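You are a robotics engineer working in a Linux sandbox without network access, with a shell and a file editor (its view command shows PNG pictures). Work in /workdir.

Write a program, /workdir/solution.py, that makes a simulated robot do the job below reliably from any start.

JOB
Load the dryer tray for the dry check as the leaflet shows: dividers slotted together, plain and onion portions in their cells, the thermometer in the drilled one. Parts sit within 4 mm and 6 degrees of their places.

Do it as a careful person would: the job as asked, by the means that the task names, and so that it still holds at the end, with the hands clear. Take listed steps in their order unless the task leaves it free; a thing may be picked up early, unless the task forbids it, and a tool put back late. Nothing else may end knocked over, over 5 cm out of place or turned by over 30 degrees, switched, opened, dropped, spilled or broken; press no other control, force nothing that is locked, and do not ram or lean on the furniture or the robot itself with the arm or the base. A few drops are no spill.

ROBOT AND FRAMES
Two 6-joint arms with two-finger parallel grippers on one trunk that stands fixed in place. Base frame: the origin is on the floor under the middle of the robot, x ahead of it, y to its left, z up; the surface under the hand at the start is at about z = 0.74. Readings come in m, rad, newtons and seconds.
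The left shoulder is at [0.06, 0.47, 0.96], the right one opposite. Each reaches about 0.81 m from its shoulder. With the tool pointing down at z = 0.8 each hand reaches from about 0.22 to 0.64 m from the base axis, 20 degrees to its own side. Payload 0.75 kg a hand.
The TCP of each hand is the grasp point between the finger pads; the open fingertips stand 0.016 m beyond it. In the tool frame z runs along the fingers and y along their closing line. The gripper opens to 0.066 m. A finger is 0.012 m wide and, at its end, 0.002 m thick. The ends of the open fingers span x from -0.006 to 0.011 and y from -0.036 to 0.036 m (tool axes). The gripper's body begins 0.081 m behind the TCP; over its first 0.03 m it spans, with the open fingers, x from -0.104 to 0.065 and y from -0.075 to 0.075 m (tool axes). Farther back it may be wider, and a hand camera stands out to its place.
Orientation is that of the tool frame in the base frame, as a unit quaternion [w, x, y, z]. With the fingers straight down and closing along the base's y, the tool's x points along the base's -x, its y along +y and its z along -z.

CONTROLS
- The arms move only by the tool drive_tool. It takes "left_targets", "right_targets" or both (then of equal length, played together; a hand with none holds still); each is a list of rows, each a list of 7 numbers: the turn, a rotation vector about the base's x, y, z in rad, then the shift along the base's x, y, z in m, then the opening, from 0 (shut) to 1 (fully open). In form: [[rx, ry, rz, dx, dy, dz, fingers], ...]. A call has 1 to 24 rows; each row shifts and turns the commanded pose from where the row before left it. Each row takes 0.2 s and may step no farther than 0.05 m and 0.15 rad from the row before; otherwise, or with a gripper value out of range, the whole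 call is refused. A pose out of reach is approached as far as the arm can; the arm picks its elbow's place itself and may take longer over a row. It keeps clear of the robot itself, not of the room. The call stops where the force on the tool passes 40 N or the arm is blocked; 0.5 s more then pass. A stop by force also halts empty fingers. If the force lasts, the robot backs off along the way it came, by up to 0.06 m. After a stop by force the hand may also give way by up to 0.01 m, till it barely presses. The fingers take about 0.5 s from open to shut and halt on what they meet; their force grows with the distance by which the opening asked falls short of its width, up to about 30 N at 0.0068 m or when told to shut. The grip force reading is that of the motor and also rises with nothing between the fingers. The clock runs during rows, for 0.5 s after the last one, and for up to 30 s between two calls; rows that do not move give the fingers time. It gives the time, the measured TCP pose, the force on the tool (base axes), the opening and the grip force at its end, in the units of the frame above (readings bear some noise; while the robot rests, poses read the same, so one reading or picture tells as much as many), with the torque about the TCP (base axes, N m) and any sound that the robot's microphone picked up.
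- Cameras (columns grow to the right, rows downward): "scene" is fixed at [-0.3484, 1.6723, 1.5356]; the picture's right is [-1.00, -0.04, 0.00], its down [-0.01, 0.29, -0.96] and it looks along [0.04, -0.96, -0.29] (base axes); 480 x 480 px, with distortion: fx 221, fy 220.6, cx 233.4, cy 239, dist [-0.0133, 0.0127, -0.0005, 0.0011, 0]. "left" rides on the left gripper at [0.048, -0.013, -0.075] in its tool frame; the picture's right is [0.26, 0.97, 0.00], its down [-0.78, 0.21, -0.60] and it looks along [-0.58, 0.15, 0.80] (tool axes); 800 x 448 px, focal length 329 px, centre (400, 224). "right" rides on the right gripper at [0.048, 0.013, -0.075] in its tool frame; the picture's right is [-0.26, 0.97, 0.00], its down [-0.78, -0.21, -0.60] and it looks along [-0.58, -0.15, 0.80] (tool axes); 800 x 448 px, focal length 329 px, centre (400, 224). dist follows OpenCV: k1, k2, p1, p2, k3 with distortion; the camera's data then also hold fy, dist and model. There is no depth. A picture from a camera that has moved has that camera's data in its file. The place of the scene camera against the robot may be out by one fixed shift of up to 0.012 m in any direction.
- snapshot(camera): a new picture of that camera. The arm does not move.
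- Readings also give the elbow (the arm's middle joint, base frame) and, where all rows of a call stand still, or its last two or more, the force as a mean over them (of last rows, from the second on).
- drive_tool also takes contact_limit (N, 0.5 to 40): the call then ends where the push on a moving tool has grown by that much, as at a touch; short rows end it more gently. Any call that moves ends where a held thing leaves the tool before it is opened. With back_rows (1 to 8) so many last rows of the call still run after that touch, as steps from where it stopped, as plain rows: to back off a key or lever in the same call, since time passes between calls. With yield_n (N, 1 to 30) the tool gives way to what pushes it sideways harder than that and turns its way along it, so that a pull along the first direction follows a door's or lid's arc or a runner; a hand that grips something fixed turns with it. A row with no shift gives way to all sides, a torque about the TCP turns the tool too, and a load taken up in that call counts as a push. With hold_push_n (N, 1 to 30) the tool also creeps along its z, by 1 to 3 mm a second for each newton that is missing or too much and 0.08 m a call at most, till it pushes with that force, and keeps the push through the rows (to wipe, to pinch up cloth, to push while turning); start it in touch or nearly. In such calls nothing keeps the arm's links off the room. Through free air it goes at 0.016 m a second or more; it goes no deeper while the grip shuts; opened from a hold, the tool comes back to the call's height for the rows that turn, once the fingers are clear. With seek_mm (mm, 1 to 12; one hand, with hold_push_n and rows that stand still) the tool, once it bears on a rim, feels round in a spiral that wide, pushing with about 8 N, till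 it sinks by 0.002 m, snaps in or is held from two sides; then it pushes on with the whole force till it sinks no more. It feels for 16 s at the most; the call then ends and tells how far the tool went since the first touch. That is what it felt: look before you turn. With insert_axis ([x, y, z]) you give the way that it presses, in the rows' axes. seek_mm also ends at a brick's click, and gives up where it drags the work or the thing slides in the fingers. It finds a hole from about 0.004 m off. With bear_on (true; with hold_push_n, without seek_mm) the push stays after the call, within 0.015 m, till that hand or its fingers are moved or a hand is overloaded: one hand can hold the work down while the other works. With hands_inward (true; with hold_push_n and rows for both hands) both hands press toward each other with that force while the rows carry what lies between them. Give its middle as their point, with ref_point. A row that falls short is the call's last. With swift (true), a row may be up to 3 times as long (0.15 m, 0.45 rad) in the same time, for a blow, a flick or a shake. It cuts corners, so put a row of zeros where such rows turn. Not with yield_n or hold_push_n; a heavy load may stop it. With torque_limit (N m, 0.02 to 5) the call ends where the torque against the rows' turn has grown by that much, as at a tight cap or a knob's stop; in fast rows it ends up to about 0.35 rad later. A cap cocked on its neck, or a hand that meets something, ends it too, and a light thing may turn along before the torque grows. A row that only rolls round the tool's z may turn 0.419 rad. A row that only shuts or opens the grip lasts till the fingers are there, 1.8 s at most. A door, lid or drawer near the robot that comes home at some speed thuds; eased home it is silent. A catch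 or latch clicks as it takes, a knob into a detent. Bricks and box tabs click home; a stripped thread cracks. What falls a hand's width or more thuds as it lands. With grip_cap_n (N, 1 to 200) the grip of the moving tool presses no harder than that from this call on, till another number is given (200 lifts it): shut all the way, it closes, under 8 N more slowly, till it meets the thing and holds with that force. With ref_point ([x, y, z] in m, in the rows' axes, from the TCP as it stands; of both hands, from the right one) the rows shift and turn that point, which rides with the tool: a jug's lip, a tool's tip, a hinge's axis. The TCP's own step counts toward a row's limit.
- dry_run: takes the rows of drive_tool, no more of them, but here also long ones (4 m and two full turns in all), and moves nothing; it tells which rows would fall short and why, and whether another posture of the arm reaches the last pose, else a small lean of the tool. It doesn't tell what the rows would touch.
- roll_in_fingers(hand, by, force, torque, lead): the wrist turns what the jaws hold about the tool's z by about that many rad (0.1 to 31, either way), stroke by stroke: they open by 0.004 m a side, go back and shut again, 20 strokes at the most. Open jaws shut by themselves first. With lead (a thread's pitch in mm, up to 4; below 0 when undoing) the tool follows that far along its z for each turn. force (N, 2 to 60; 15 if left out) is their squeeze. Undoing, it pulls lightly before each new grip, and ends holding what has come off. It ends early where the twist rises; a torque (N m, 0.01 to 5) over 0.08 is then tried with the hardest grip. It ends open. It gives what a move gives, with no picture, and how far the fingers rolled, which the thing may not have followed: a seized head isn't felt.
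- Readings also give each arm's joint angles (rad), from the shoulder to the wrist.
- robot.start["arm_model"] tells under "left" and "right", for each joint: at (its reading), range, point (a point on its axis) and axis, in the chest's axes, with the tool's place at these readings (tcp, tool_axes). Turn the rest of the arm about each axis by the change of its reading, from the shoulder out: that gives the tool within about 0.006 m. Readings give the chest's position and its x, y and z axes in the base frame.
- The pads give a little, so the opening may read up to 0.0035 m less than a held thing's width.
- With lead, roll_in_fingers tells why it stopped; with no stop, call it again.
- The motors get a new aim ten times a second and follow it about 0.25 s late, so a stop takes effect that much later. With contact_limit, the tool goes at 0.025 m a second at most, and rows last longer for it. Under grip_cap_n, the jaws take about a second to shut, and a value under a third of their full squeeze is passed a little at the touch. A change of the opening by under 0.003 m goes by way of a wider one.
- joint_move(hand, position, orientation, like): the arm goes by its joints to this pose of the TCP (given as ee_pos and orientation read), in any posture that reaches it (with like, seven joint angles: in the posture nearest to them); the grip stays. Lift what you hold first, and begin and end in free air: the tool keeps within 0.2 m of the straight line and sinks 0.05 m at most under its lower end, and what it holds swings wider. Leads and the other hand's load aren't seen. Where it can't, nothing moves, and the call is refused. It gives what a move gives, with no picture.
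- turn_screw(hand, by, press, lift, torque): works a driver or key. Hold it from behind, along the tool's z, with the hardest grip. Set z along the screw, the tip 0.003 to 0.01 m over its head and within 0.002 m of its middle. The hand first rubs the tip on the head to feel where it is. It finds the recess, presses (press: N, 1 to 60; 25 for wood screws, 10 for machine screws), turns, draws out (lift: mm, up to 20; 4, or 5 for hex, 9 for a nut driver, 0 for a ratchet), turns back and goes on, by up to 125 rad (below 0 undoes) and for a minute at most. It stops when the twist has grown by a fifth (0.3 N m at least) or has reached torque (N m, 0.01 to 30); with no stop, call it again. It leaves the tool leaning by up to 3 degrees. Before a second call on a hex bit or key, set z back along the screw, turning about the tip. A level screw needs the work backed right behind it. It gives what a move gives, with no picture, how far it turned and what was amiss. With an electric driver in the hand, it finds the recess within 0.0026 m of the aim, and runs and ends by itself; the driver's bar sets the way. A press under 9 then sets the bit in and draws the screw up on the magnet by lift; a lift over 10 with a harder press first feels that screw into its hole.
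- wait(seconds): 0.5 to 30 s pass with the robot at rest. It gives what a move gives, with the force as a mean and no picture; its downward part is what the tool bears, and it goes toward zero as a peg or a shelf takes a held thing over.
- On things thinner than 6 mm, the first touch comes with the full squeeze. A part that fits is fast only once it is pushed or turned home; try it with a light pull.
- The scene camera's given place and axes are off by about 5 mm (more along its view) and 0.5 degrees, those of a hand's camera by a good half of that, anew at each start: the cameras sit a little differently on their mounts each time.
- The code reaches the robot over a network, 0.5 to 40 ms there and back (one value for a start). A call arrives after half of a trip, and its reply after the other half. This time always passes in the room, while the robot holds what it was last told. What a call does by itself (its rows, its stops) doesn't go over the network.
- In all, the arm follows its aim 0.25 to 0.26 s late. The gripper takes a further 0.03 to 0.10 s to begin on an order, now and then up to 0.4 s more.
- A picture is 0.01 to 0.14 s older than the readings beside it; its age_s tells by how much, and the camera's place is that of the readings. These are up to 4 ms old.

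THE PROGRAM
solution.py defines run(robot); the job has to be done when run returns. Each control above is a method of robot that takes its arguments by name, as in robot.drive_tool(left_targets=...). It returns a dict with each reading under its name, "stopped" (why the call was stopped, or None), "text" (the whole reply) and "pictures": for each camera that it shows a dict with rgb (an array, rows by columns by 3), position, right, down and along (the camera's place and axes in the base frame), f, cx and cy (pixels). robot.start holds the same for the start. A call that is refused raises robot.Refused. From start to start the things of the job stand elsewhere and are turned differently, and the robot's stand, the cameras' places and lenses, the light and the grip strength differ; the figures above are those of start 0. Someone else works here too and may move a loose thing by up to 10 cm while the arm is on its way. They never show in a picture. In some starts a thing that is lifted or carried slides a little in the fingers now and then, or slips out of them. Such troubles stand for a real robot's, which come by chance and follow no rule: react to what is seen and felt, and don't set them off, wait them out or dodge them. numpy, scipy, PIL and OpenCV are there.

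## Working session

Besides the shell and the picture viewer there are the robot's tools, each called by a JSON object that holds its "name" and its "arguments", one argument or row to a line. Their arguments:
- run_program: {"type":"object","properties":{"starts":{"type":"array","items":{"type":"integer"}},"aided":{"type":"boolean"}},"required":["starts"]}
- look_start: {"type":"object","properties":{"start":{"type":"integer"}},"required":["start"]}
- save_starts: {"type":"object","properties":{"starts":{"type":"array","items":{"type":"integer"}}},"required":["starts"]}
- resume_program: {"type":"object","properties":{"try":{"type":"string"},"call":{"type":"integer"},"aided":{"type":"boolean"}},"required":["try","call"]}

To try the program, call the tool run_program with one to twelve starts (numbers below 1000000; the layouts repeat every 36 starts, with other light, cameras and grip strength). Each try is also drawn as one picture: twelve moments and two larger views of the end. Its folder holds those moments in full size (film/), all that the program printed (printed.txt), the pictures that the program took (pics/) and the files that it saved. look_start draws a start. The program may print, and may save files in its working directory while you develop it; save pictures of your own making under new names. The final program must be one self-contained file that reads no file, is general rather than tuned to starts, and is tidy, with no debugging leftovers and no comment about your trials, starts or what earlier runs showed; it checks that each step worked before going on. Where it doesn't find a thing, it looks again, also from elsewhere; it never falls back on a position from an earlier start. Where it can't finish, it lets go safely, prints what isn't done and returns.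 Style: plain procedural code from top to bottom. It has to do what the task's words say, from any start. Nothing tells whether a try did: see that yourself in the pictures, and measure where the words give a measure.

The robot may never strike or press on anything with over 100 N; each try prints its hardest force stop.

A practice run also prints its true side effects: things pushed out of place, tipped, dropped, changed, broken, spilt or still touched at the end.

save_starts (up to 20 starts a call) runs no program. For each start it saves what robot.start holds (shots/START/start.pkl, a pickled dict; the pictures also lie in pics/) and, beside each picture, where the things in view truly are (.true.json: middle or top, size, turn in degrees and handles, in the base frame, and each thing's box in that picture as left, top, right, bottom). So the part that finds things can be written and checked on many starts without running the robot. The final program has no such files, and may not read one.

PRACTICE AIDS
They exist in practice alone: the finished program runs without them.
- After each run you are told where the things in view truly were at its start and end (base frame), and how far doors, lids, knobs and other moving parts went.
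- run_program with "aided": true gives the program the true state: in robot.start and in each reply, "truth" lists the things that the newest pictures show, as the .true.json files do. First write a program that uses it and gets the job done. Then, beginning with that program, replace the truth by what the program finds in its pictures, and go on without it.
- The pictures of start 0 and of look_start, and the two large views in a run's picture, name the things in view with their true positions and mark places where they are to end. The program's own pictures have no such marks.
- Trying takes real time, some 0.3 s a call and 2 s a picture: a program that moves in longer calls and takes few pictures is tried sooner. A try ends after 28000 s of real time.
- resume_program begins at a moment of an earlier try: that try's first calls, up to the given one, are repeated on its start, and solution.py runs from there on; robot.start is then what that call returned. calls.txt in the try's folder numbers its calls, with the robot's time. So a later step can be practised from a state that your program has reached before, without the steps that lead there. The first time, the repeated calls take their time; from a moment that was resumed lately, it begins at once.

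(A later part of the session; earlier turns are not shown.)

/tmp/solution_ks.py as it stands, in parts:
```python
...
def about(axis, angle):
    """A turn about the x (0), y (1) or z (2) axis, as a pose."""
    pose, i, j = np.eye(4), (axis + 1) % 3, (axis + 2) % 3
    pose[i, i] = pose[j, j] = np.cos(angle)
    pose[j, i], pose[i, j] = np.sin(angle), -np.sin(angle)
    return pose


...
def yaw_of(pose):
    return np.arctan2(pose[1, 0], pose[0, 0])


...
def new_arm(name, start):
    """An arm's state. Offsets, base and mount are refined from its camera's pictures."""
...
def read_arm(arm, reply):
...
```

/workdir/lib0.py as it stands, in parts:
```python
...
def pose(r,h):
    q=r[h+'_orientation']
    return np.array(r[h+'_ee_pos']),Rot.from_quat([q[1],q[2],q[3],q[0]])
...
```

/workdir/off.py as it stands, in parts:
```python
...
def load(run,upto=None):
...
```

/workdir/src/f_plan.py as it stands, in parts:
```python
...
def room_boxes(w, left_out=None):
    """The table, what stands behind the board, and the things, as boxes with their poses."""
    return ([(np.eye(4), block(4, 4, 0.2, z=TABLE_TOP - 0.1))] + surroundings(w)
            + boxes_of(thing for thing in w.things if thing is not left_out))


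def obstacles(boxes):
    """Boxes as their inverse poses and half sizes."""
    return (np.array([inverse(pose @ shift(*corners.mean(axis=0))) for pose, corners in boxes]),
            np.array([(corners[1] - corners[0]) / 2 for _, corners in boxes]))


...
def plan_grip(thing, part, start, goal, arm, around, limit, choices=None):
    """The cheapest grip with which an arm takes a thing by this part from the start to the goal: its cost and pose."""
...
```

{"name": "run_program", "arguments": {
  "starts": [15,11,3,27],
  "aided": true
}}

```text
start 15: the program ran to its end; ended at 272 s after 134 calls; force stops 0; side effects: none; picture: runs/027_start15/film.png
truly, at the start (base frame, m): dryer tray middle [0.628, 0.07, 0.758], turned -90.0 degrees; long divider middle [0.48, 0.07, 0.756], turned -90.0 degrees; cross divider middle [0.397, 0.185, 0.756], turned -90.0 degrees; cross divider middle [0.398, -0.045, 0.756], turned -90.0 degrees; cross divider middle [0.437, 0.185, 0.756], turned -90.0 degrees; cross divider middle [0.438, -0.045, 0.756], turned -90.0 degrees; plain beef portion middle [0.5, 0.432, 0.759], turned 97.0 degrees; plain beef portion middle [0.505, 0.593, 0.751], turned 135.0 degrees; plain beef portion middle [0.594, 0.401, 0.759], turned 177.0 degrees; plain beef portion middle [0.775, 0.469, 0.755], turned -54.0 degrees; onion beef portion middle [0.436, -0.245, 0.759], turned 3.0 degrees; onion beef portion middle [0.485, -0.445, 0.751], turned 30.0 degrees; onion beef portion middle [0.556, -0.245, 0.759], turned -5.0 degrees; onion beef portion middle [0.556, -0.335, 0.759], turned 2.0 degrees; onion beef portion middle [0.695, -0.337, 0.759], turned -88.0 degrees; drilled onion portion middle [0.618, -0.448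, 0.751], turned -24.0 degrees
truly, at the end (base frame, m): dryer tray middle [0.628, 0.07, 0.758], turned -90.0 degrees; long divider middle [0.48, 0.07, 0.756], turned -90.0 degrees; cross divider middle [0.397, 0.185, 0.756], turned -90.0 degrees; cross divider middle [0.398, -0.045, 0.756], turned -90.0 degrees; cross divider middle [0.437, 0.185, 0.756], turned -90.0 degrees; cross divider middle [0.438, -0.045, 0.756], turned -90.0 degrees; plain beef portion middle [0.5, 0.432, 0.759], turned 97.0 degrees; plain beef portion middle [0.505, 0.593, 0.751], turned 135.0 degrees; plain beef portion middle [0.594, 0.401, 0.759], turned 177.0 degrees; plain beef portion middle [0.792, 0.456, 0.751], turned -47.0 degrees; onion beef portion middle [0.436, -0.245, 0.759], turned 3.0 degrees; onion beef portion middle [0.485, -0.445, 0.751], turned 30.0 degrees; onion beef portion middle [0.556, -0.245, 0.759], turned -5.0 degrees; onion beef portion middle [0.556, -0.335, 0.759], turned 2.0 degrees; onion beef portion middle [0.581, -0.028, 0.762], turned -89.0 degrees; drilled onion portion middle [0.582, -0.128, 0.762], turned 90.0 degrees
Traceback (most recent call last):
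  File "solution.py", line 2049, in run
    plan=plan_push(w,thing);note(w,'plan','push',plan,0,0);note(w,'expect',mm(plan.end[:3,3]),np.degrees(yaw_of(plan.end)));push_round(w,plan)
                                                                              ^^^^^^^^
AttributeError: 'NoneType' object has no attribute 'end'
calls 134 pictures 44 real s 344 cpu 102

start 11: the program ran to its end; ended at 125 s after 59 calls; force stops 1, the hardest at 40 N; side effects: none; picture: runs/027_start11/film.png
truly, at the start (base frame, m): dryer tray middle [0.578, -0.03, 0.758], turned -90.0 degrees; long divider middle [0.43, -0.03, 0.756], turned -90.0 degrees; cross divider middle [0.329, 0.051, 0.756], turned 97.0 degrees; cross divider middle [0.347, -0.145, 0.756], turned -90.0 degrees; cross divider middle [0.387, 0.085, 0.756], turned -90.0 degrees; cross divider middle [0.387, -0.145, 0.756], turned -90.0 degrees; plain beef portion middle [0.395, 0.294, 0.759], turned -163.0 degrees; plain beef portion middle [0.478, 0.507, 0.751], turned 179.0 degrees; plain beef portion middle [0.725, 0.317, 0.755], turned -114.0 degrees; plain beef portion middle [0.465, 0.383, 0.759], turned 177.0 degrees; onion beef portion middle [0.453, -0.434, 0.759], turned 17.0 degrees; onion beef portion middle [0.433, -0.545, 0.751], turned 4.0 degrees; onion beef portion middle [0.506, -0.345, 0.759], turned -5.0 degrees; onion beef portion middle [0.557, -0.55, 0.751], turned 40.0 degrees; onion beef portion middle [0.608, -0.386, 0.759], turned -93.0 degrees; drilled onion portion middle [0.339, -0.363, 0.759], turned -105.0 degrees
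truly, at the end (base frame, m): dryer tray middle [0.578, -0.03, 0.758], turned -90.0 degrees; long divider middle [0.43, -0.03, 0.756], turned -90.0 degrees; cross divider middle [0.387, -0.145, 0.756], turned -90.0 degrees; plain beef portion middle [0.395, 0.294, 0.759], turned -163.0 degrees; plain beef portion middle [0.478, 0.507, 0.751], turned 179.0 degrees; plain beef portion middle [0.774, 0.34, 0.751], turned -115.0 degrees; plain beef portion middle [0.465, 0.383, 0.759], turned 177.0 degrees; onion beef portion middle [0.453, -0.434, 0.759], turned 17.0 degrees; onion beef portion middle [0.433, -0.545, 0.751], turned 4.0 degrees; onion beef portion middle [0.506, -0.345, 0.759], turned -5.0 degrees; onion beef portion middle [0.557, -0.55, 0.751], turned 40.0 degrees; onion beef portion middle [0.608, -0.386, 0.759], turned -93.0 degrees; drilled onion portion middle [0.339, -0.363, 0.759], turned -105.0 degrees; button thermometer middle [0.533, 0.387, 0.768], turned -12.0 degrees; thermometer stand middle [0.635, 0.33, 0.758], turned -90.0 degrees; blue t-shirt middle [0.853, 0.143, 0.778]
Traceback (most recent call last):
  File "solution.py", line 2049, in run
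    plan=plan_push(w,thing);note(w,'plan','push',plan,0,0);note(w,'expect',mm(plan.end[:3,3]),np.degrees(yaw_of(plan.end)));push_round(w,plan)
                                                                              ^^^^^^^^
AttributeError: 'NoneType' object has no attribute 'end'
calls 59 pictures 29 real s 239 cpu 82

start 3: the program ran to its end; ended at 160 s after 77 calls; force stops 0; side effects: none; picture: runs/027_start3/film.png
truly, at the start (base frame, m): dryer tray middle [0.579, 0.07, 0.758], turned -90.0 degrees; long divider middle [0.431, 0.07, 0.756], turned -90.0 degrees; cross divider middle [0.348, 0.185, 0.756], turned -90.0 degrees; cross divider middle [0.348, -0.045, 0.756], turned -90.0 degrees; cross divider middle [0.388, 0.185, 0.756], turned -90.0 degrees; cross divider middle [0.388, -0.045, 0.756], turned -90.0 degrees; plain beef portion middle [0.462, 0.429, 0.759], turned 161.0 degrees; plain beef portion middle [0.359, 0.545, 0.756], turned 167.0 degrees; plain beef portion middle [0.716, 0.417, 0.755], turned 96.0 degrees; plain beef portion middle [0.59, 0.499, 0.759], turned -5.0 degrees; onion beef portion middle [0.386, -0.245, 0.759], turned 3.0 degrees; onion beef portion middle [0.35, -0.393, 0.757], turned 24.0 degrees; onion beef portion middle [0.506, -0.245, 0.759], turned -5.0 degrees; onion beef portion middle [0.453, -0.356, 0.759], turned 94.0 degrees; onion beef portion middle [0.626, -0.245, 0.759], turned 3.0 degrees; drilled onion portion middle [0.644, -0.412, 0.756], turned -36.0 degrees
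truly, at the end (base frame, m): dryer tray middle [0.579, 0.07, 0.758], turned -90.0 degrees; long divider middle [0.431, 0.07, 0.756], turned -90.0 degrees; cross divider middle [0.348, 0.185, 0.756], turned -90.0 degrees; cross divider middle [0.348, -0.045, 0.756], turned -90.0 degrees; cross divider middle [0.388, 0.185, 0.756], turned -90.0 degrees; cross divider middle [0.388, -0.045, 0.756], turned -90.0 degrees; plain beef portion middle [0.462, 0.429, 0.759], turned 161.0 degrees; plain beef portion middle [0.359, 0.545, 0.756], turned 167.0 degrees; plain beef portion middle [0.533, 0.267, 0.762], turned 90.0 degrees; plain beef portion middle [0.59, 0.499, 0.759], turned -5.0 degrees; onion beef portion middle [0.386, -0.245, 0.759], turned 3.0 degrees; onion beef portion middle [0.35, -0.393, 0.757], turned 24.0 degrees; onion beef portion middle [0.506, -0.245, 0.759], turned -5.0 degrees; onion beef portion middle [0.453, -0.356, 0.759], turned 94.0 degrees; onion beef portion middle [0.626, -0.245, 0.759], turned 3.0 degrees; drilled onion portion middle [0.644, -0.412, 0.756], turned -36.0 degrees
calls 77 pictures 31 real s 268 cpu 79

start 27: the program ran to its end; ended at 78 s after 38 calls; force stops 0; side effects: none; picture: runs/027_start27/film.png
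truly, at the start (base frame, m): dryer tray middle [0.579, -0.03, 0.758], turned -90.0 degrees; long divider middle [0.431, -0.03, 0.756], turned -90.0 degrees; cross divider middle [0.347, 0.085, 0.756], turned -90.0 degrees; cross divider middle [0.323, -0.181, 0.756], turned 80.0 degrees; cross divider middle [0.387, 0.085, 0.756], turned -90.0 degrees; cross divider middle [0.388, -0.145, 0.756], turned -90.0 degrees; plain beef portion middle [0.405, 0.285, 0.759], turned 4.0 degrees; plain beef portion middle [0.359, 0.391, 0.759], turned -146.0 degrees; plain beef portion middle [0.53, 0.285, 0.759], turned -2.0 degrees; plain beef portion middle [0.554, 0.458, 0.755], turned 140.0 degrees; onion beef portion middle [0.386, -0.345, 0.759], turned 3.0 degrees; onion beef portion middle [0.378, -0.514, 0.756], turned -38.0 degrees; onion beef portion middle [0.502, -0.367, 0.759], turned 60.0 degrees; onion beef portion middle [0.513, -0.471, 0.759], turned 170.0 degrees; onion beef portion middle [0.626, -0.345, 0.759], turned 3.0 degrees; drilled onion portion middle [0.674, -0.495, 0.757], turned -88.0 degrees
truly, at the end (base frame, m): dryer tray middle [0.579, -0.03, 0.758], turned -90.0 degrees; long divider middle [0.431, -0.03, 0.756], turned -90.0 degrees; cross divider middle [0.347, 0.085, 0.756], turned -90.0 degrees; cross divider middle [0.387, 0.085, 0.756], turned -90.0 degrees; cross divider middle [0.388, -0.145, 0.756], turned -90.0 degrees; plain beef portion middle [0.405, 0.285, 0.759], turned 4.0 degrees; plain beef portion middle [0.359, 0.391, 0.759], turned -146.0 degrees; plain beef portion middle [0.53, 0.285, 0.759], turned -2.0 degrees; plain beef portion middle [0.554, 0.458, 0.755], turned 140.0 degrees; onion beef portion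 middle [0.386, -0.345, 0.759], turned 3.0 degrees; onion beef portion middle [0.378, -0.514, 0.756], turned -38.0 degrees; onion beef portion middle [0.502, -0.367, 0.759], turned 60.0 degrees; onion beef portion middle [0.513, -0.471, 0.759], turned 170.0 degrees; onion beef portion middle [0.626, -0.345, 0.759], turned 3.0 degrees; drilled onion portion middle [0.674, -0.495, 0.757], turned -88.0 degrees; button thermometer middle [0.714, 0.459, 0.76], turned -75.0 degrees
Traceback (most recent call last):
  File "solution.py", line 2049, in run
    plan=plan_push(w,thing);note(w,'plan','push',plan,0,0);note(w,'expect',mm(plan.end[:3,3]),np.degrees(yaw_of(plan.end)));push_round(w,plan)
                                                                              ^^^^^^^^
AttributeError: 'NoneType' object has no attribute 'end'
calls 38 pictures 23 real s 207 cpu 74
```

```bash
cd /workdir && for s in 15 11 3 27; do echo "-- $s"; grep -v -E "checkpoint|aslant|level" runs/027_start$s/notes.txt | awk '$1>=38' | cut -c1-150; done
```

```text
-- 15
38 spot 662.0 604.0 756.0 -> 659.9 602.5 745.5 tilt 180 0.30/0.30 0.12/0.17 0.25/0.30 ([0.651, 0.608, 0.76], 180)
38 == plan push right lean15 off-56 yaw-29 cost 4.0 from 698.8 -342.7 759.0 gap 0.000 wanted 0.000
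38 expect 710.2 -313.7 759.0 45.570888232612106
42 before portion -0.2 -0.4 0.0 -0.0 -0.0 0.6 seen 0.92/0.96 n58 onion 0.68 1.02 q7 | true 407 67 1 y2 t0 est-true 0.3 0.9 -0.8 y0.3
44 down portion 1.2 -1.5 -0.7 
45 shut portion 1.4 -1.5 -0.4 w 65.8 0.0
58 found portion  seen 0.98/0.99 n262 onion 0.68 1.02 q7 | true 374 73 1 y-19 t0 est-true 0.6 1.0 -0.8 y0.3
58 found portion  seen 0.04/0.07 n113 drilled 0.79 0.10 q12 | true 519 69 -7 y66 t0 est-true -1.5 -74.7 -0.8 y1.1
58 found portion  seen 0.96/0.98 n137 portion 0.00 0.00 q0 | true 519 69 -7 y66 t0 est-true 1.6 1.0 -0.8 y-0.2
58 == plan push right lean35 off30 yaw-2 cost 5.0 from 704.7 -310.2 759.0 gap 0.000 wanted 0.000
58 expect 714.6 -316.7 759.0 42.49739411253002
61 before portion 0.5 -0.7 0.0 0.0 -0.0 0.1 seen 0.92/0.98 n80 onion 0.68 1.02 q7 | true 374 73 1 y-19 t0 est-true 1.0 1.0 -0.7 y0.6
63 down portion -0.6 -0.6 0.3 
64 shut portion -0.7 -0.6 0.2 w 65.8 0.1
76 found portion  seen 0.98/0.99 n262 onion 0.68 1.02 q7 | true 379 86 1 y-36 t0 est-true 0.2 0.7 -0.8 y0.0
76 == plan onion right lean45 off-35 yaw89 cost 11.2 from 717.8 -315.0 759.0 gap 0.000 wanted 0.000
79 before portion 0.3 0.1 0.0 -0.0 0.0 0.1 seen 0.93/0.98 n70 onion 0.68 1.02 q7 | true 379 86 1 y-36 t0 est-true -0.1 0.8 -0.7 y0.2
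81 down portion -0.8 0.5 -0.7 
82 shut portion -1.5 0.4 -0.5 w 65.8 57.0
86 held portion -1.0 0.2 -1.0 -0.1 -0.0 -0.2 seen 0.91/0.96 n49 | true 99 -46 35 y1 t0 est-true -0.2 -0.7 -0.1 y-0.5
87 entry portion 0.3 0.4 1.0 
88 lower portion -1.3 -0.2 -0.7 
90 lower again portion 0.3 0.3 -0.3 
94 placed portion 0.1 -0.5 -0.3 0.0 -0.0 0.8 seen 0.92/0.96 n55 | true 98 -47 4 y1 t0 est-true 0.9 0.4 -0.8 y-0.2
94 == plan push left lean35 off58 yaw20 cost 27.8 from 782.9 462.4 755.7 gap 0.000 wanted 0.000
94 expect 809.3 445.9 755.7 170.9147636720427
98 before portion 1.7 -0.8 0.0 0.0 0.0 -0.2 seen 0.90/0.93 n79 plain 0.01 0.94 q4 | true -399 147 -3 y36 t6 est-true 0.9 0.3 -0.0 y-0.7
100 down portion -1.6 0.5 -3.0 
101 down again portion -0.7 0.3 0.2 
102 shut portion -0.7 0.3 0.2 w 0.1 66.2
115 found portion  seen 0.20/0.38 n249 plain -0.01 0.92 q8 | true -386 164 -7 y43 t0 est-true 2.5 1.2 -0.7 y38.4
115 found portion  seen 0.96/0.99 n259 portion 0.00 0.00 q0 | true -386 164 -7 y43 t0 est-true -0.9 -2.5 3.5 y0.4
115 == plan drilled right lean30 off0 yaw89 cost 0.8 from 699.8 -455.5 751.0 gap 0.000 wanted 0.000
119 before portion -0.3 -0.6 0.0 0.0 0.0 -0.3 seen 0.95/0.98 n91 drilled 0.83 0.15 q11 | true 519 69 -7 y66 t0 est-true 0.6 0.5 -0.8 y-0.2
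121 down portion 1.1 0.7 1.5 
122 shut portion 0.5 0.3 1.8 w 65.9 57.3
126 held portion -0.3 -0.1 -1.3 0.0 0.8 0.0 seen 0.81/0.82 n68 | true 198 -48 33 y180 t1 est-true -0.5 -0.8 -0.2 y0.2
129 entry portion -0.2 -0.8 0.3 
130 lower portion 0.4 0.8 -1.4 
134 placed portion -0.1 -0.5 -0.3 0.0 -0.0 0.3 seen 0.90/0.85 n57 | true 198 -46 4 y180 t0 est-true -0.7 -0.9 -0.8 y0.2
134 == plan push none gap 0.000 wanted 0.000
-- 11
38 spot 546.0 388.0 756.0 -> 539.3 385.1 753.5 tilt 180 0.40/0.44 0.15/0.23 0.34/0.47 ([0.533, 0.387, 0.768], 180)
38 == plan push left lean35 off-58 yaw-43 cost 15.1 from 730.8 312.6 755.5 gap 0.000 wanted 0.000
38 expect 765.8 335.5 755.5 1.7527077437598346
41 before portion 0.0 0.0 0.0 0.0 0.0 0.0 seen 0.00/0.05 n81 plain 0.00 0.95 q6 | true -370 196 -7 y-25 t0 est-true 23.4 -49.4 3.7 y0.2
41 TROUBLE the portion is not where it was 
47 TROUBLE a move was stopped: stopped in row 8 (left hand): the force on the tool passed its limit at 40 N (the readings are from after the stop); th
47 == plan push left lean35 off-58 yaw-43 cost 15.1 from 730.8 312.6 755.5 gap 0.000 wanted 0.000
47 expect 765.8 335.5 755.5 1.7527077437806076
50 before portion 0.0 0.0 0.0 0.0 -0.0 0.0 seen 0.00/0.04 n83 plain 0.00 0.95 q6 | true -370 196 -7 y-25 t0 est-true 23.4 -49.4 3.7 y0.2
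50 TROUBLE the portion is not where it was 
59 found portion  seen 0.00/0.02 n256 plain 0.00 0.95 q6 | true -370 196 -7 y-25 t0 est-true 23.4 -49.4 3.7 y0.3
59 found portion  seen 0.98/0.99 n231 portion 0.00 0.00 q0 | true -370 196 -7 y-25 t0 est-true -1.2 1.3 -0.9 y-0.4
59 == plan push none gap 0.000 wanted 0.000
-- 3
38 spot 534.0 418.0 756.0 -> 531.7 420.8 764.0 tilt 66 0.11/0.13 0.45/0.53 0.20/0.24 ([0.529, 0.404, 0.757], 66)
38 == plan push left lean40 off-29 yaw-6 cost 6.9 from 714.1 420.6 755.6 gap 0.000 wanted 0.000
38 expect 734.1 435.8 755.6 158.80927161312957
42 before portion 1.1 0.4 0.0 -0.0 -0.0 0.7 seen 0.87/0.84 n87 plain 0.02 0.95 q8 | true -347 137 -3 y-174 t8 est-true -0.2 1.5 -0.3 y0.1
44 down portion 2.0 1.8 0.9 
45 shut portion 1.9 1.8 1.0 w 0.0 65.8
58 found portion  seen 0.98/0.99 n253 plain -0.00 0.91 q10 | true -370 154 -3 y-128 t5 est-true -0.4 1.6 -0.5 y-0.3
58 == plan plain left lean40 off8 yaw-89 cost 2.7 from 732.1 444.2 755.3 gap 0.000 wanted 0.000
62 before portion -0.1 -0.3 0.0 -0.0 0.0 -0.1 seen 0.94/0.98 n74 plain -0.00 0.91 q10 | true -370 154 -3 y-128 t5 est-true -0.1 0.1 -0.5 y-0.4
64 down portion -0.5 -0.5 0.8 
65 shut portion -1.6 0.2 0.6 w 56.9 65.8
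69 held portion -1.2 0.1 -1.1 -0.1 1.2 0.1 seen 0.79/0.77 n61 | true -196 -45 38 y180 t0 est-true -0.1 -0.9 -0.4 y-0.2
70 entry portion 0.1 -0.7 0.4 
71 lower portion -1.5 -0.9 -0.9 
73 lower again portion -0.7 -0.3 -1.1 
77 placed portion 1.2 0.6 -0.3 0.0 -0.0 -0.3 seen 0.93/0.96 n63 | true -197 -46 4 y180 t0 est-true -0.4 0.8 -0.9 y-0.3
-- 27
38 spot 722.0 460.0 756.0 -> 719.3 458.3 745.5 tilt 180 0.32/0.32 0.14/0.21 0.28/0.34 ([0.714, 0.459, 0.76], 180)
38 == plan push none gap 0.000 wanted 0.000
```

```bash
cd /workdir && export OMP_NUM_THREADS=1 OPENBLAS_NUM_THREADS=1 && cat jl.py | head -20; python - <<'E'
from off import *
L=pickle.load(open('runs/027_start11/log.pkl','rb'))
for i in range(36,52):
    n,kw,r=L[i]
    if 'left_ee_pos' in r: print(i,n,len(kw.get('left_targets',[])),np.array(r['left_ee_pos']),np.array(r['left_joint angles']),r['left_force'],(r['stopped'] or '')[:30])
print([ (j['range']) for j in L[0][2]['arm_model']['left']['joints']] if 'joints' in L[0][2]['arm_model']['left'] else L[0][2]['arm_model']['left'])
w=pickle.load(open('runs/027_start27/cp_38.pkl','rb'))
t=[t for t in w.things if t.sort=='drilled'][0];print(t.pose,w.board.pose[:3,3],np.degrees(S.yaw_of(w.board.pose)),w.arms['right'].base[:3,3],w.arms['right'].offsets)
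ar=S.obstacles(S.room_boxes(w,t))
for roll in(0,.12,-.12,.2,-.2):
    r=S.plan_grip(t,'portion',t.pose@S.about(0,roll),t.pose@S.about(0,roll),w.arms['right'],ar,1000);print(roll,r and r[0])
E
```

```text
import pickle,sys,glob,numpy as np,solution as S
np.set_printoptions(precision=1,suppress=True,linewidth=220)
# jl.py run hand first last : commanded and actual joint steps (mrad)
L=pickle.load(open(glob.glob(f'runs/{sys.argv[1]}*')[0]+'/log.pkl','rb'));h=sys.argv[2];a=S.new_arm(h,L[0][2]);last=None
for i in range(int(sys.argv[3])-3,int(sys.argv[4])+1):
    n,kw,r=L[i]
    if n!='drive_tool': continue
    S.read_arm(a,r)
    if last is not None and h+'_targets' in kw:
        R=np.array(kw[h+'_targets']);print(i,len(R),'cmd',R[:,3:6].sum(0)*1000,'moved',(np.array(r[h+'_ee_pos'])-lp)*1000,'dq',(a.q-last)*1000,'F',a.force,'tq',a.torques,'q',a.q)
    last=a.q;lp=np.array(r[h+'_ee_pos'])
37 drive_tool 16 [0.521 0.368 0.84 ] [ 0.353  0.531  0.     1.6   -0.393  0.99   1.527] [-7.6, 2.9, 3.8] 
39 drive_tool 11 [0.619 0.257 0.826] [ 0.511  0.799  0.     1.236 -0.639  0.829  1.26 ] [-17.4, 10.7, 3.8] 
40 drive_tool 6 [0.636 0.263 0.805] [ 0.485  0.874  0.     1.166 -0.637  0.81   1.232] [-18.6, 8.4, 4.3] 
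42 drive_tool 1 [0.637 0.263 0.805] [ 0.485  0.874  0.     1.166 -0.637  0.81   1.232] [-17.8, 9.5, 4.1] 
43 drive_tool 4 [0.637 0.263 0.824] [ 0.485  0.846  0.     1.152 -0.611  0.848  1.197] [-3.2, 1.8, -8.8] 
44 drive_tool 1 [0.637 0.263 0.824] [ 0.485  0.845  0.     1.152 -0.611  0.848  1.197] [-3.1, 1.0, -8.0] 
45 drive_tool 22 [0.674 0.397 0.901] [-0.003  0.99   0.     0.552  0.391  1.445 -1.072] [9.5, -0.6, 6.6] 
47 drive_tool 13 [0.663 0.36  0.903] [ 0.12   0.935  0.     0.614  0.187  1.414 -0.494] [-28.3, 3.5, -4.9] stopped in row 8 (left hand): 
48 drive_tool 19 [0.621 0.259 0.828] [ 0.51   0.796  0.     1.239 -0.66   0.829  1.272] [4.7, -3.3, 6.1] 
49 drive_tool 6 [0.634 0.263 0.806] [ 0.487  0.869  0.     1.169 -0.635  0.817  1.241] [-19.9, 9.3, 3.8] 
51 drive_tool 1 [0.635 0.263 0.807] [ 0.487  0.869  0.     1.169 -0.635  0.817  1.241] [-17.9, 8.8, 4.4] 
{'at': [1.06064, 0.355, 0.0, 1.00967, 0.00105, 1.78931, 1.05697], 'range': [[-3.05433, 3.05433], [-1.81514, 1.22173], [0.0, 0.0], [0.03491, 3.10669], [-3.05433, 3.05433], [-1.8326, 2.19911], [-3.05433, 3.05433]], 'point': [[0.06, 0.47, -0.0481], [0.06, 0.47, 0.0], [0.06, 0.47, 0.0], [0.1382, 0.3303, 0.2606], [0.2338, 0.1594, 0.3015], [0.2816, 0.074, 0.322], [0.2808, 0.0751, 0.2173]], 'axis': [[0.0, 0.0, -1.0], [0.8727, 0.4883, 0.0], [0.0, 0.0, 0.0], [0.8727, 0.4883, 0.0], [-0.478, 0.8542, -0.2047], [0.8728, 0.4881, -0.0011], [0.007, -0.0102, 0.9999]], 'slides': [False, False, False, False, False, False, False], 'tcp': [0.2803, 0.0761, 0.1223], 'tool_axes': [[-1.0, 0.0031, 0.0062], [0.0031, 0.9999, 0.0102], [-0.0062, 0.0102, -0.9999]]}
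[[-0.035 -0.999 -0.     0.676]
 [ 0.991 -0.034 -0.131 -0.496]
 [ 0.13  -0.005  0.991  0.757]
 [ 0.     0.     0.     1.   ]] [ 0.507 -0.03   0.743] 89.74895508463781 [ 0.06  -0.47   0.961] [-0.018 -0.013  0.01   0.061 -0.018  0.029]
0 None
0.12 None
-0.12 1.7580733685174281
0.2 None
-0.2 0.81632203772101
```

```bash
cd /workdir && export OMP_NUM_THREADS=1 OPENBLAS_NUM_THREADS=1 && python - <<'E'
import pickle,glob,numpy as np
D=[]
for f in sorted(glob.glob('runs/0[12]*/log.pkl')):
    if f<'runs/015': continue
    L=pickle.load(open(f,'rb'))
    for i,(n,kw,r) in enumerate(L):
        if n=='drive_tool':
            for h in('left','right'):
                if h+'_targets' in kw:
                    D.append((r[h+'_joint angles'][3],np.linalg.norm(r[h+'_force'])))
            if r['stopped']: print(f,i,r['stopped'][:70],[round(r[h+'_joint angles'][3],2) for h in('left','right')])
D=np.array(D)
for a in np.arange(.4,1.5,.1):
    k=(D[:,0]>=a)&(D[:,0]<a+.1)
    if k.any(): print('%.1f'%a,k.sum(),np.percentile(D[k,1],[50,90,100]).round(0))
E
```

```text
runs/019_start53/log.pkl 407 stopped in row 2 (right hand): the force on the tool passed its limit  [2.29, 0.6]
runs/023_start30/log.pkl 53 stopped in row 13 (left hand): the held thing left the tool; the comma [1.59, 2.26]
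runs/024_start25/log.pkl 130 stopped in row 3 (left hand): the force on the tool passed its limit a [0.69, 2.05]
runs/027_start11/log.pkl 47 stopped in row 8 (left hand): the force on the tool passed its limit a [0.61, 2.29]
0.4 3 [31. 32. 33.]
0.5 38 [26. 33. 36.]
0.6 80 [27. 34. 39.]
0.7 285 [15. 33. 39.]
0.8 549 [11. 30. 36.]
0.9 595 [18. 29. 35.]
1.0 277 [13. 28. 31.]
1.1 498 [20. 24. 28.]
1.2 240 [12. 23. 34.]
1.3 190 [10. 22. 28.]
1.4 238 [18. 22. 27.]
```

```bash
cd /workdir && export OMP_NUM_THREADS=1 OPENBLAS_NUM_THREADS=1 && python - <<'E'
from off import *
for f in sorted(glob.glob('runs/0[12]*/log.pkl')):
    if f<'runs/015': continue
    L=pickle.load(open(f,'rb'));A={h:S.new_arm(h,L[0][2]) for h in S.HANDS};D=[]
    for i,(n,kw,r) in enumerate(L):
        if n=='drive_tool':
            for h in S.HANDS:
                if h+'_targets' in kw:
                    S.read_arm(A[h],r);D.append((np.linalg.norm(A[h].force),i,h[0],A[h].q[1:3].round(2),A[h].torques[1:3].round(1)))
    D.sort(key=lambda d:-d[0]);print(f[5:16],' | '.join('%.0f #%d%s %s %s'%d for d in D[:3]))
for run,h,c in(('019_start53','right',407),('024_start25','left',130)):
    L=pickle.load(open(f'runs/{run}/log.pkl','rb'))
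    for i in range(c-4,c+1):
        n,kw,r=L[i]
        if n=='drive_tool': print(i,{k:len(v) for k,v in kw.items()},np.array(r[h+'_ee_pos']),np.array(r[h+'_joint angles'])[[1,3]],r[h+'_force'],np.array(r[('left' if h=='right' else 'right')+'_ee_pos']))
    print(np.array(L[c][1][h+'_targets'])[:5]);print(L[c][2]['text'][:400])
E
```

```text
015_start37 39 #280r [1.09 0.77] [-7.3 -0.5] | 37 #284r [1.06 0.79] [ 4.5 -1. ] | 36 #285r [1.05 0.82] [ 4.7 -1. ]
015_start53 33 #73r [0.99 0.93] [ 5.1 -1. ] | 33 #180l [0.95 0.81] [ 4.3 -0.8] | 33 #232r [0.81 0.75] [-1.6  1.9]
016_start37 38 #217r [0.99 0.74] [ 3.8 -1.2] | 37 #253r [1.03 0.77] [ 3.7 -1.3] | 35 #223r [1.01 0.71] [-2.   1.7]
016_start53 33 #219r [1.17 0.69] [-2.1  1.4] | 33 #447l [0.99 0.78] [ 4.1 -0.8] | 33 #458l [0.95 0.55] [-2.4  0.5]
017_start37 37 #214r [1.03 0.79] [ 4.1 -1.1] | 36 #233r [0.98 0.74] [ 4.1 -0.9] | 35 #229r [1.02 0.8 ] [ 3.4 -1.4]
017_start53 35 #199r [0.99 0.94] [ 4.1 -1.8] | 35 #572r [1.04 0.83] [ 4.1 -1.2] | 35 #579r [1.04 0.84] [ 4.3 -1.2]
018_start53 25 #28r [0.7  1.08] [-1.8  2.4] | 25 #45r [0.74 1.14] [-1.8  2.5] | 24 #28l [0.7  1.08] [-1.9  2.2]
019_start37 39 #253r [1.05 0.67] [ 4.6 -0.5] | 36 #442r [0.82 0.78] [ 4.2 -1. ] | 36 #255r [1.02 0.79] [ 4.2 -1.1]
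019_start53 39 #396r [1.11 0.69] [ 4.6 -0.6] | 36 #405r [1.13 0.63] [-2.   1.3] | 36 #406r [1.18 0.55] [-2.1  0.9]
020_start37 25 #7r [0.88 0.98] [-1.9  2. ] | 24 #3r [0.83 1.09] [-2.4  1.9] | 24 #9r [0.54 1.35] [ 3.4 -2.1]
021_start22 25 #38l [0.78 1.16] [-2.   2.4] | 24 #7r [0.52 1.15] [-1.5  2.5] | 24 #47r [0.87 1.15] [-2.7  1.9]
021_start4/ 31 #31l [1.17 0.56] [-3.1  0.1] | 30 #32l [1.17 0.55] [-2.4  0.4] | 27 #22r [0.73 0.93] [-2.4  1.7]
022_start25 28 #22r [0.72 0.95] [-1.8  2.2] | 28 #22l [0.73 0.93] [-1.6  2.2] | 24 #10r [0.51 1.17] [-1.8  2.5]
022_start30 30 #46l [1.03 0.65] [-2.4  0.9] | 28 #22r [0.74 0.92] [-1.6  2.2] | 25 #22l [0.73 0.93] [-2.   1.7]
022_start33 31 #44l [1.06 0.65] [-2.2  1. ] | 31 #60r [0.86 0.76] [-2.   1.6] | 27 #53l [0.99 0.92] [-1.9  1.9]
022_start4/ 32 #44l [1.13 0.63] [-2.3  1. ] | 27 #22r [0.73 0.93] [-2.4  1.7] | 25 #53l [1.   0.99] [-2.1  1.9]
023_start25 28 #22r [0.73 0.93] [-1.8  2.2] | 28 #22l [0.73 0.93] [-1.6  2.2] | 25 #58r [0.98 1.48] [-4.9  1.5]
023_start30 31 #43l [0.98 0.63] [-2.   1.1] | 31 #36l [0.97 0.65] [-2.   1.1] | 29 #31l [1.03 0.66] [-2.2  0.9]
023_start33 31 #54r [0.86 0.75] [-2.1  1.5] | 29 #31l [1.08 0.62] [-3.6  0. ] | 28 #47l [1.01 0.89] [-1.8  2. ]
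023_start4/ 30 #36l [1.1 0.7] [-2.4  1.1] | 28 #49l [1.03 0.91] [-2.2  1.8] | 27 #22r [0.73 0.92] [-2.4  1.7]
024_start25 33 #120l [1.18 0.5 ] [-2.7  0.2] | 33 #130l [1.08 0.69] [-2.2  1.3] | 28 #78r [0.74 0.9 ] [-1.7  2.1]
024_start30 33 #136l [0.67 1.74] [-9.5  0.5] | 33 #95l [1.02 0.57] [-2.4  0.6] | 32 #36l [0.98 0.64] [-1.6  1.4]
024_start33 31 #31l [1.1  0.58] [-3.1  0.2] | 30 #32l [1.1  0.58] [-2.4  0.6] | 27 #22r [0.74 0.9 ] [-2.1  1.8]
024_start4/ 31 #84l [1.16 0.57] [-2.3  0.6] | 30 #31l [1.17 0.55] [-2.8  0.2] | 29 #32l [1.18 0.55] [-2.6  0.3]
026_start11 35 #49l [0.9  0.64] [-1.6  1.5] | 31 #41l [1.01 0.92] [-1.9  2.4] | 29 #22l [0.73 0.92] [-1.7  2.3]
026_start15 30 #50l [1.01 0.63] [-2.5  0.7] | 28 #52l [0.75 0.96] [ 3.8 -1.2] | 26 #41l [1.06 0.96] [-2.4  1.6]
027_start11 39 #56l [0.89 0.67] [ 4.  -0.8] | 29 #47l [0.94 0.61] [-1.1  1.3] | 28 #22l [0.73 0.94] [-1.8  2.2]
027_start15 33 #55r [0.83 0.79] [ 3.9 -0.9] | 33 #73r [0.85 0.75] [ 3.5 -1. ] | 32 #53r [0.95 0.62] [-2.5  0.8]
027_start27 25 #32l [1.01 0.77] [-2.6  0.8] | 25 #22r [0.74 0.92] [-1.8  1.8] | 25 #22l [0.74 0.91] [-1.4  1.9]
027_start3/ 37 #55l [0.88 0.69] [ 4.4 -0.6] | 31 #48l [1.04 1.03] [ 4.3 -1.5] | 29 #63l [1.09 0.82] [-2.3  1.5]
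403 {'right_targets': 5} [0.483 0.025 0.79 ] [1.119 0.667] [-2.8, -4.2, -8.7] [0.292 0.519 0.945]
405 {'right_targets': 2} [0.486 0.024 0.792] [1.131 0.63 ] [-25.6, -25.5, 2.4] [0.292 0.519 0.945]
406 {'right_targets': 2} [0.488 0.025 0.786] [1.176 0.553] [-25.2, -25.6, 2.8] [0.292 0.519 0.945]
407 {'right_targets': 2} [0.486 0.023 0.782] [1.159 0.602] [-4.6, -5.2, 1.7] [0.293 0.519 0.945]
[[ 0.035 -0.027  0.004  0.005  0.     0.024  0.   ]
 [ 0.     0.     0.     0.     0.     0.     0.   ]]
t: 616.4
left_ee_pos: [0.2926, 0.5188, 0.9446]
left_orientation: [-0.008, 0.012, 1.0, 0.023]
left_force: [-2.5, -1.0, -1.2]
left_ft_torque: [0.07, -0.26, 0.0]
left_grip_width: 0.0657
left_grip_force: 0.1
left_joint angles: [-0.168, -0.314, 0.0, 2.295, -0.051, 1.169, -0.171]
left_elbow: [0.0252, 0.4629, 1.2615]
right_ee_pos: [0.4858, 0.0229, 0.7819]
right_orientation: [0.143, -0.693, 0.697, 0.115]

126 {'right_targets': 4} [ 0.481 -0.112  0.862] [1.183 0.487] [-15.7, 16.4, 1.7] [ 0.48  -0.234  0.825]
127 {'right_targets': 8} [ 0.48  -0.112  0.862] [1.183 0.485] [-14.7, 13.7, 4.2] [ 0.431 -0.243  0.863]
130 {'right_targets': 20, 'left_targets': 20} [ 0.474 -0.098  0.857] [1.082 0.689] [-23.7, 22.2, 2.2] [ 0.432 -0.241  0.873]
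[[-0.027 -0.027  0.006  0.005  0.001  0.026  1.   ]
 [ 0.05   0.032  0.075 -0.013  0.039  0.022  1.   ]
 [ 0.05   0.036  0.083 -0.012  0.039  0.022  1.   ]
 [ 0.046  0.035  0.08  -0.011  0.038  0.003  1.   ]
 [ 0.044  0.036  0.082 -0.011  0.037  0.003  1.   ]]
t: 247.6
left_ee_pos: [0.4745, -0.0975, 0.8568]
left_orientation: [0.293, 0.636, 0.651, -0.292]
left_force: [-23.7, 22.2, 2.2]
left_ft_torque: [-0.15, -0.13, 0.27]
left_grip_width: 0.0656
left_grip_force: 0.0
left_joint angles: [0.791, 1.082, 0.0, 0.689, 0.771, 0.846, -1.127]
left_elbow: [0.2641, 0.2621, 1.0484]
right_ee_pos: [0.4325, -0.2407, 0.8728]
right_orientation: [0.248, -0.065, 0.967, 0.00
```

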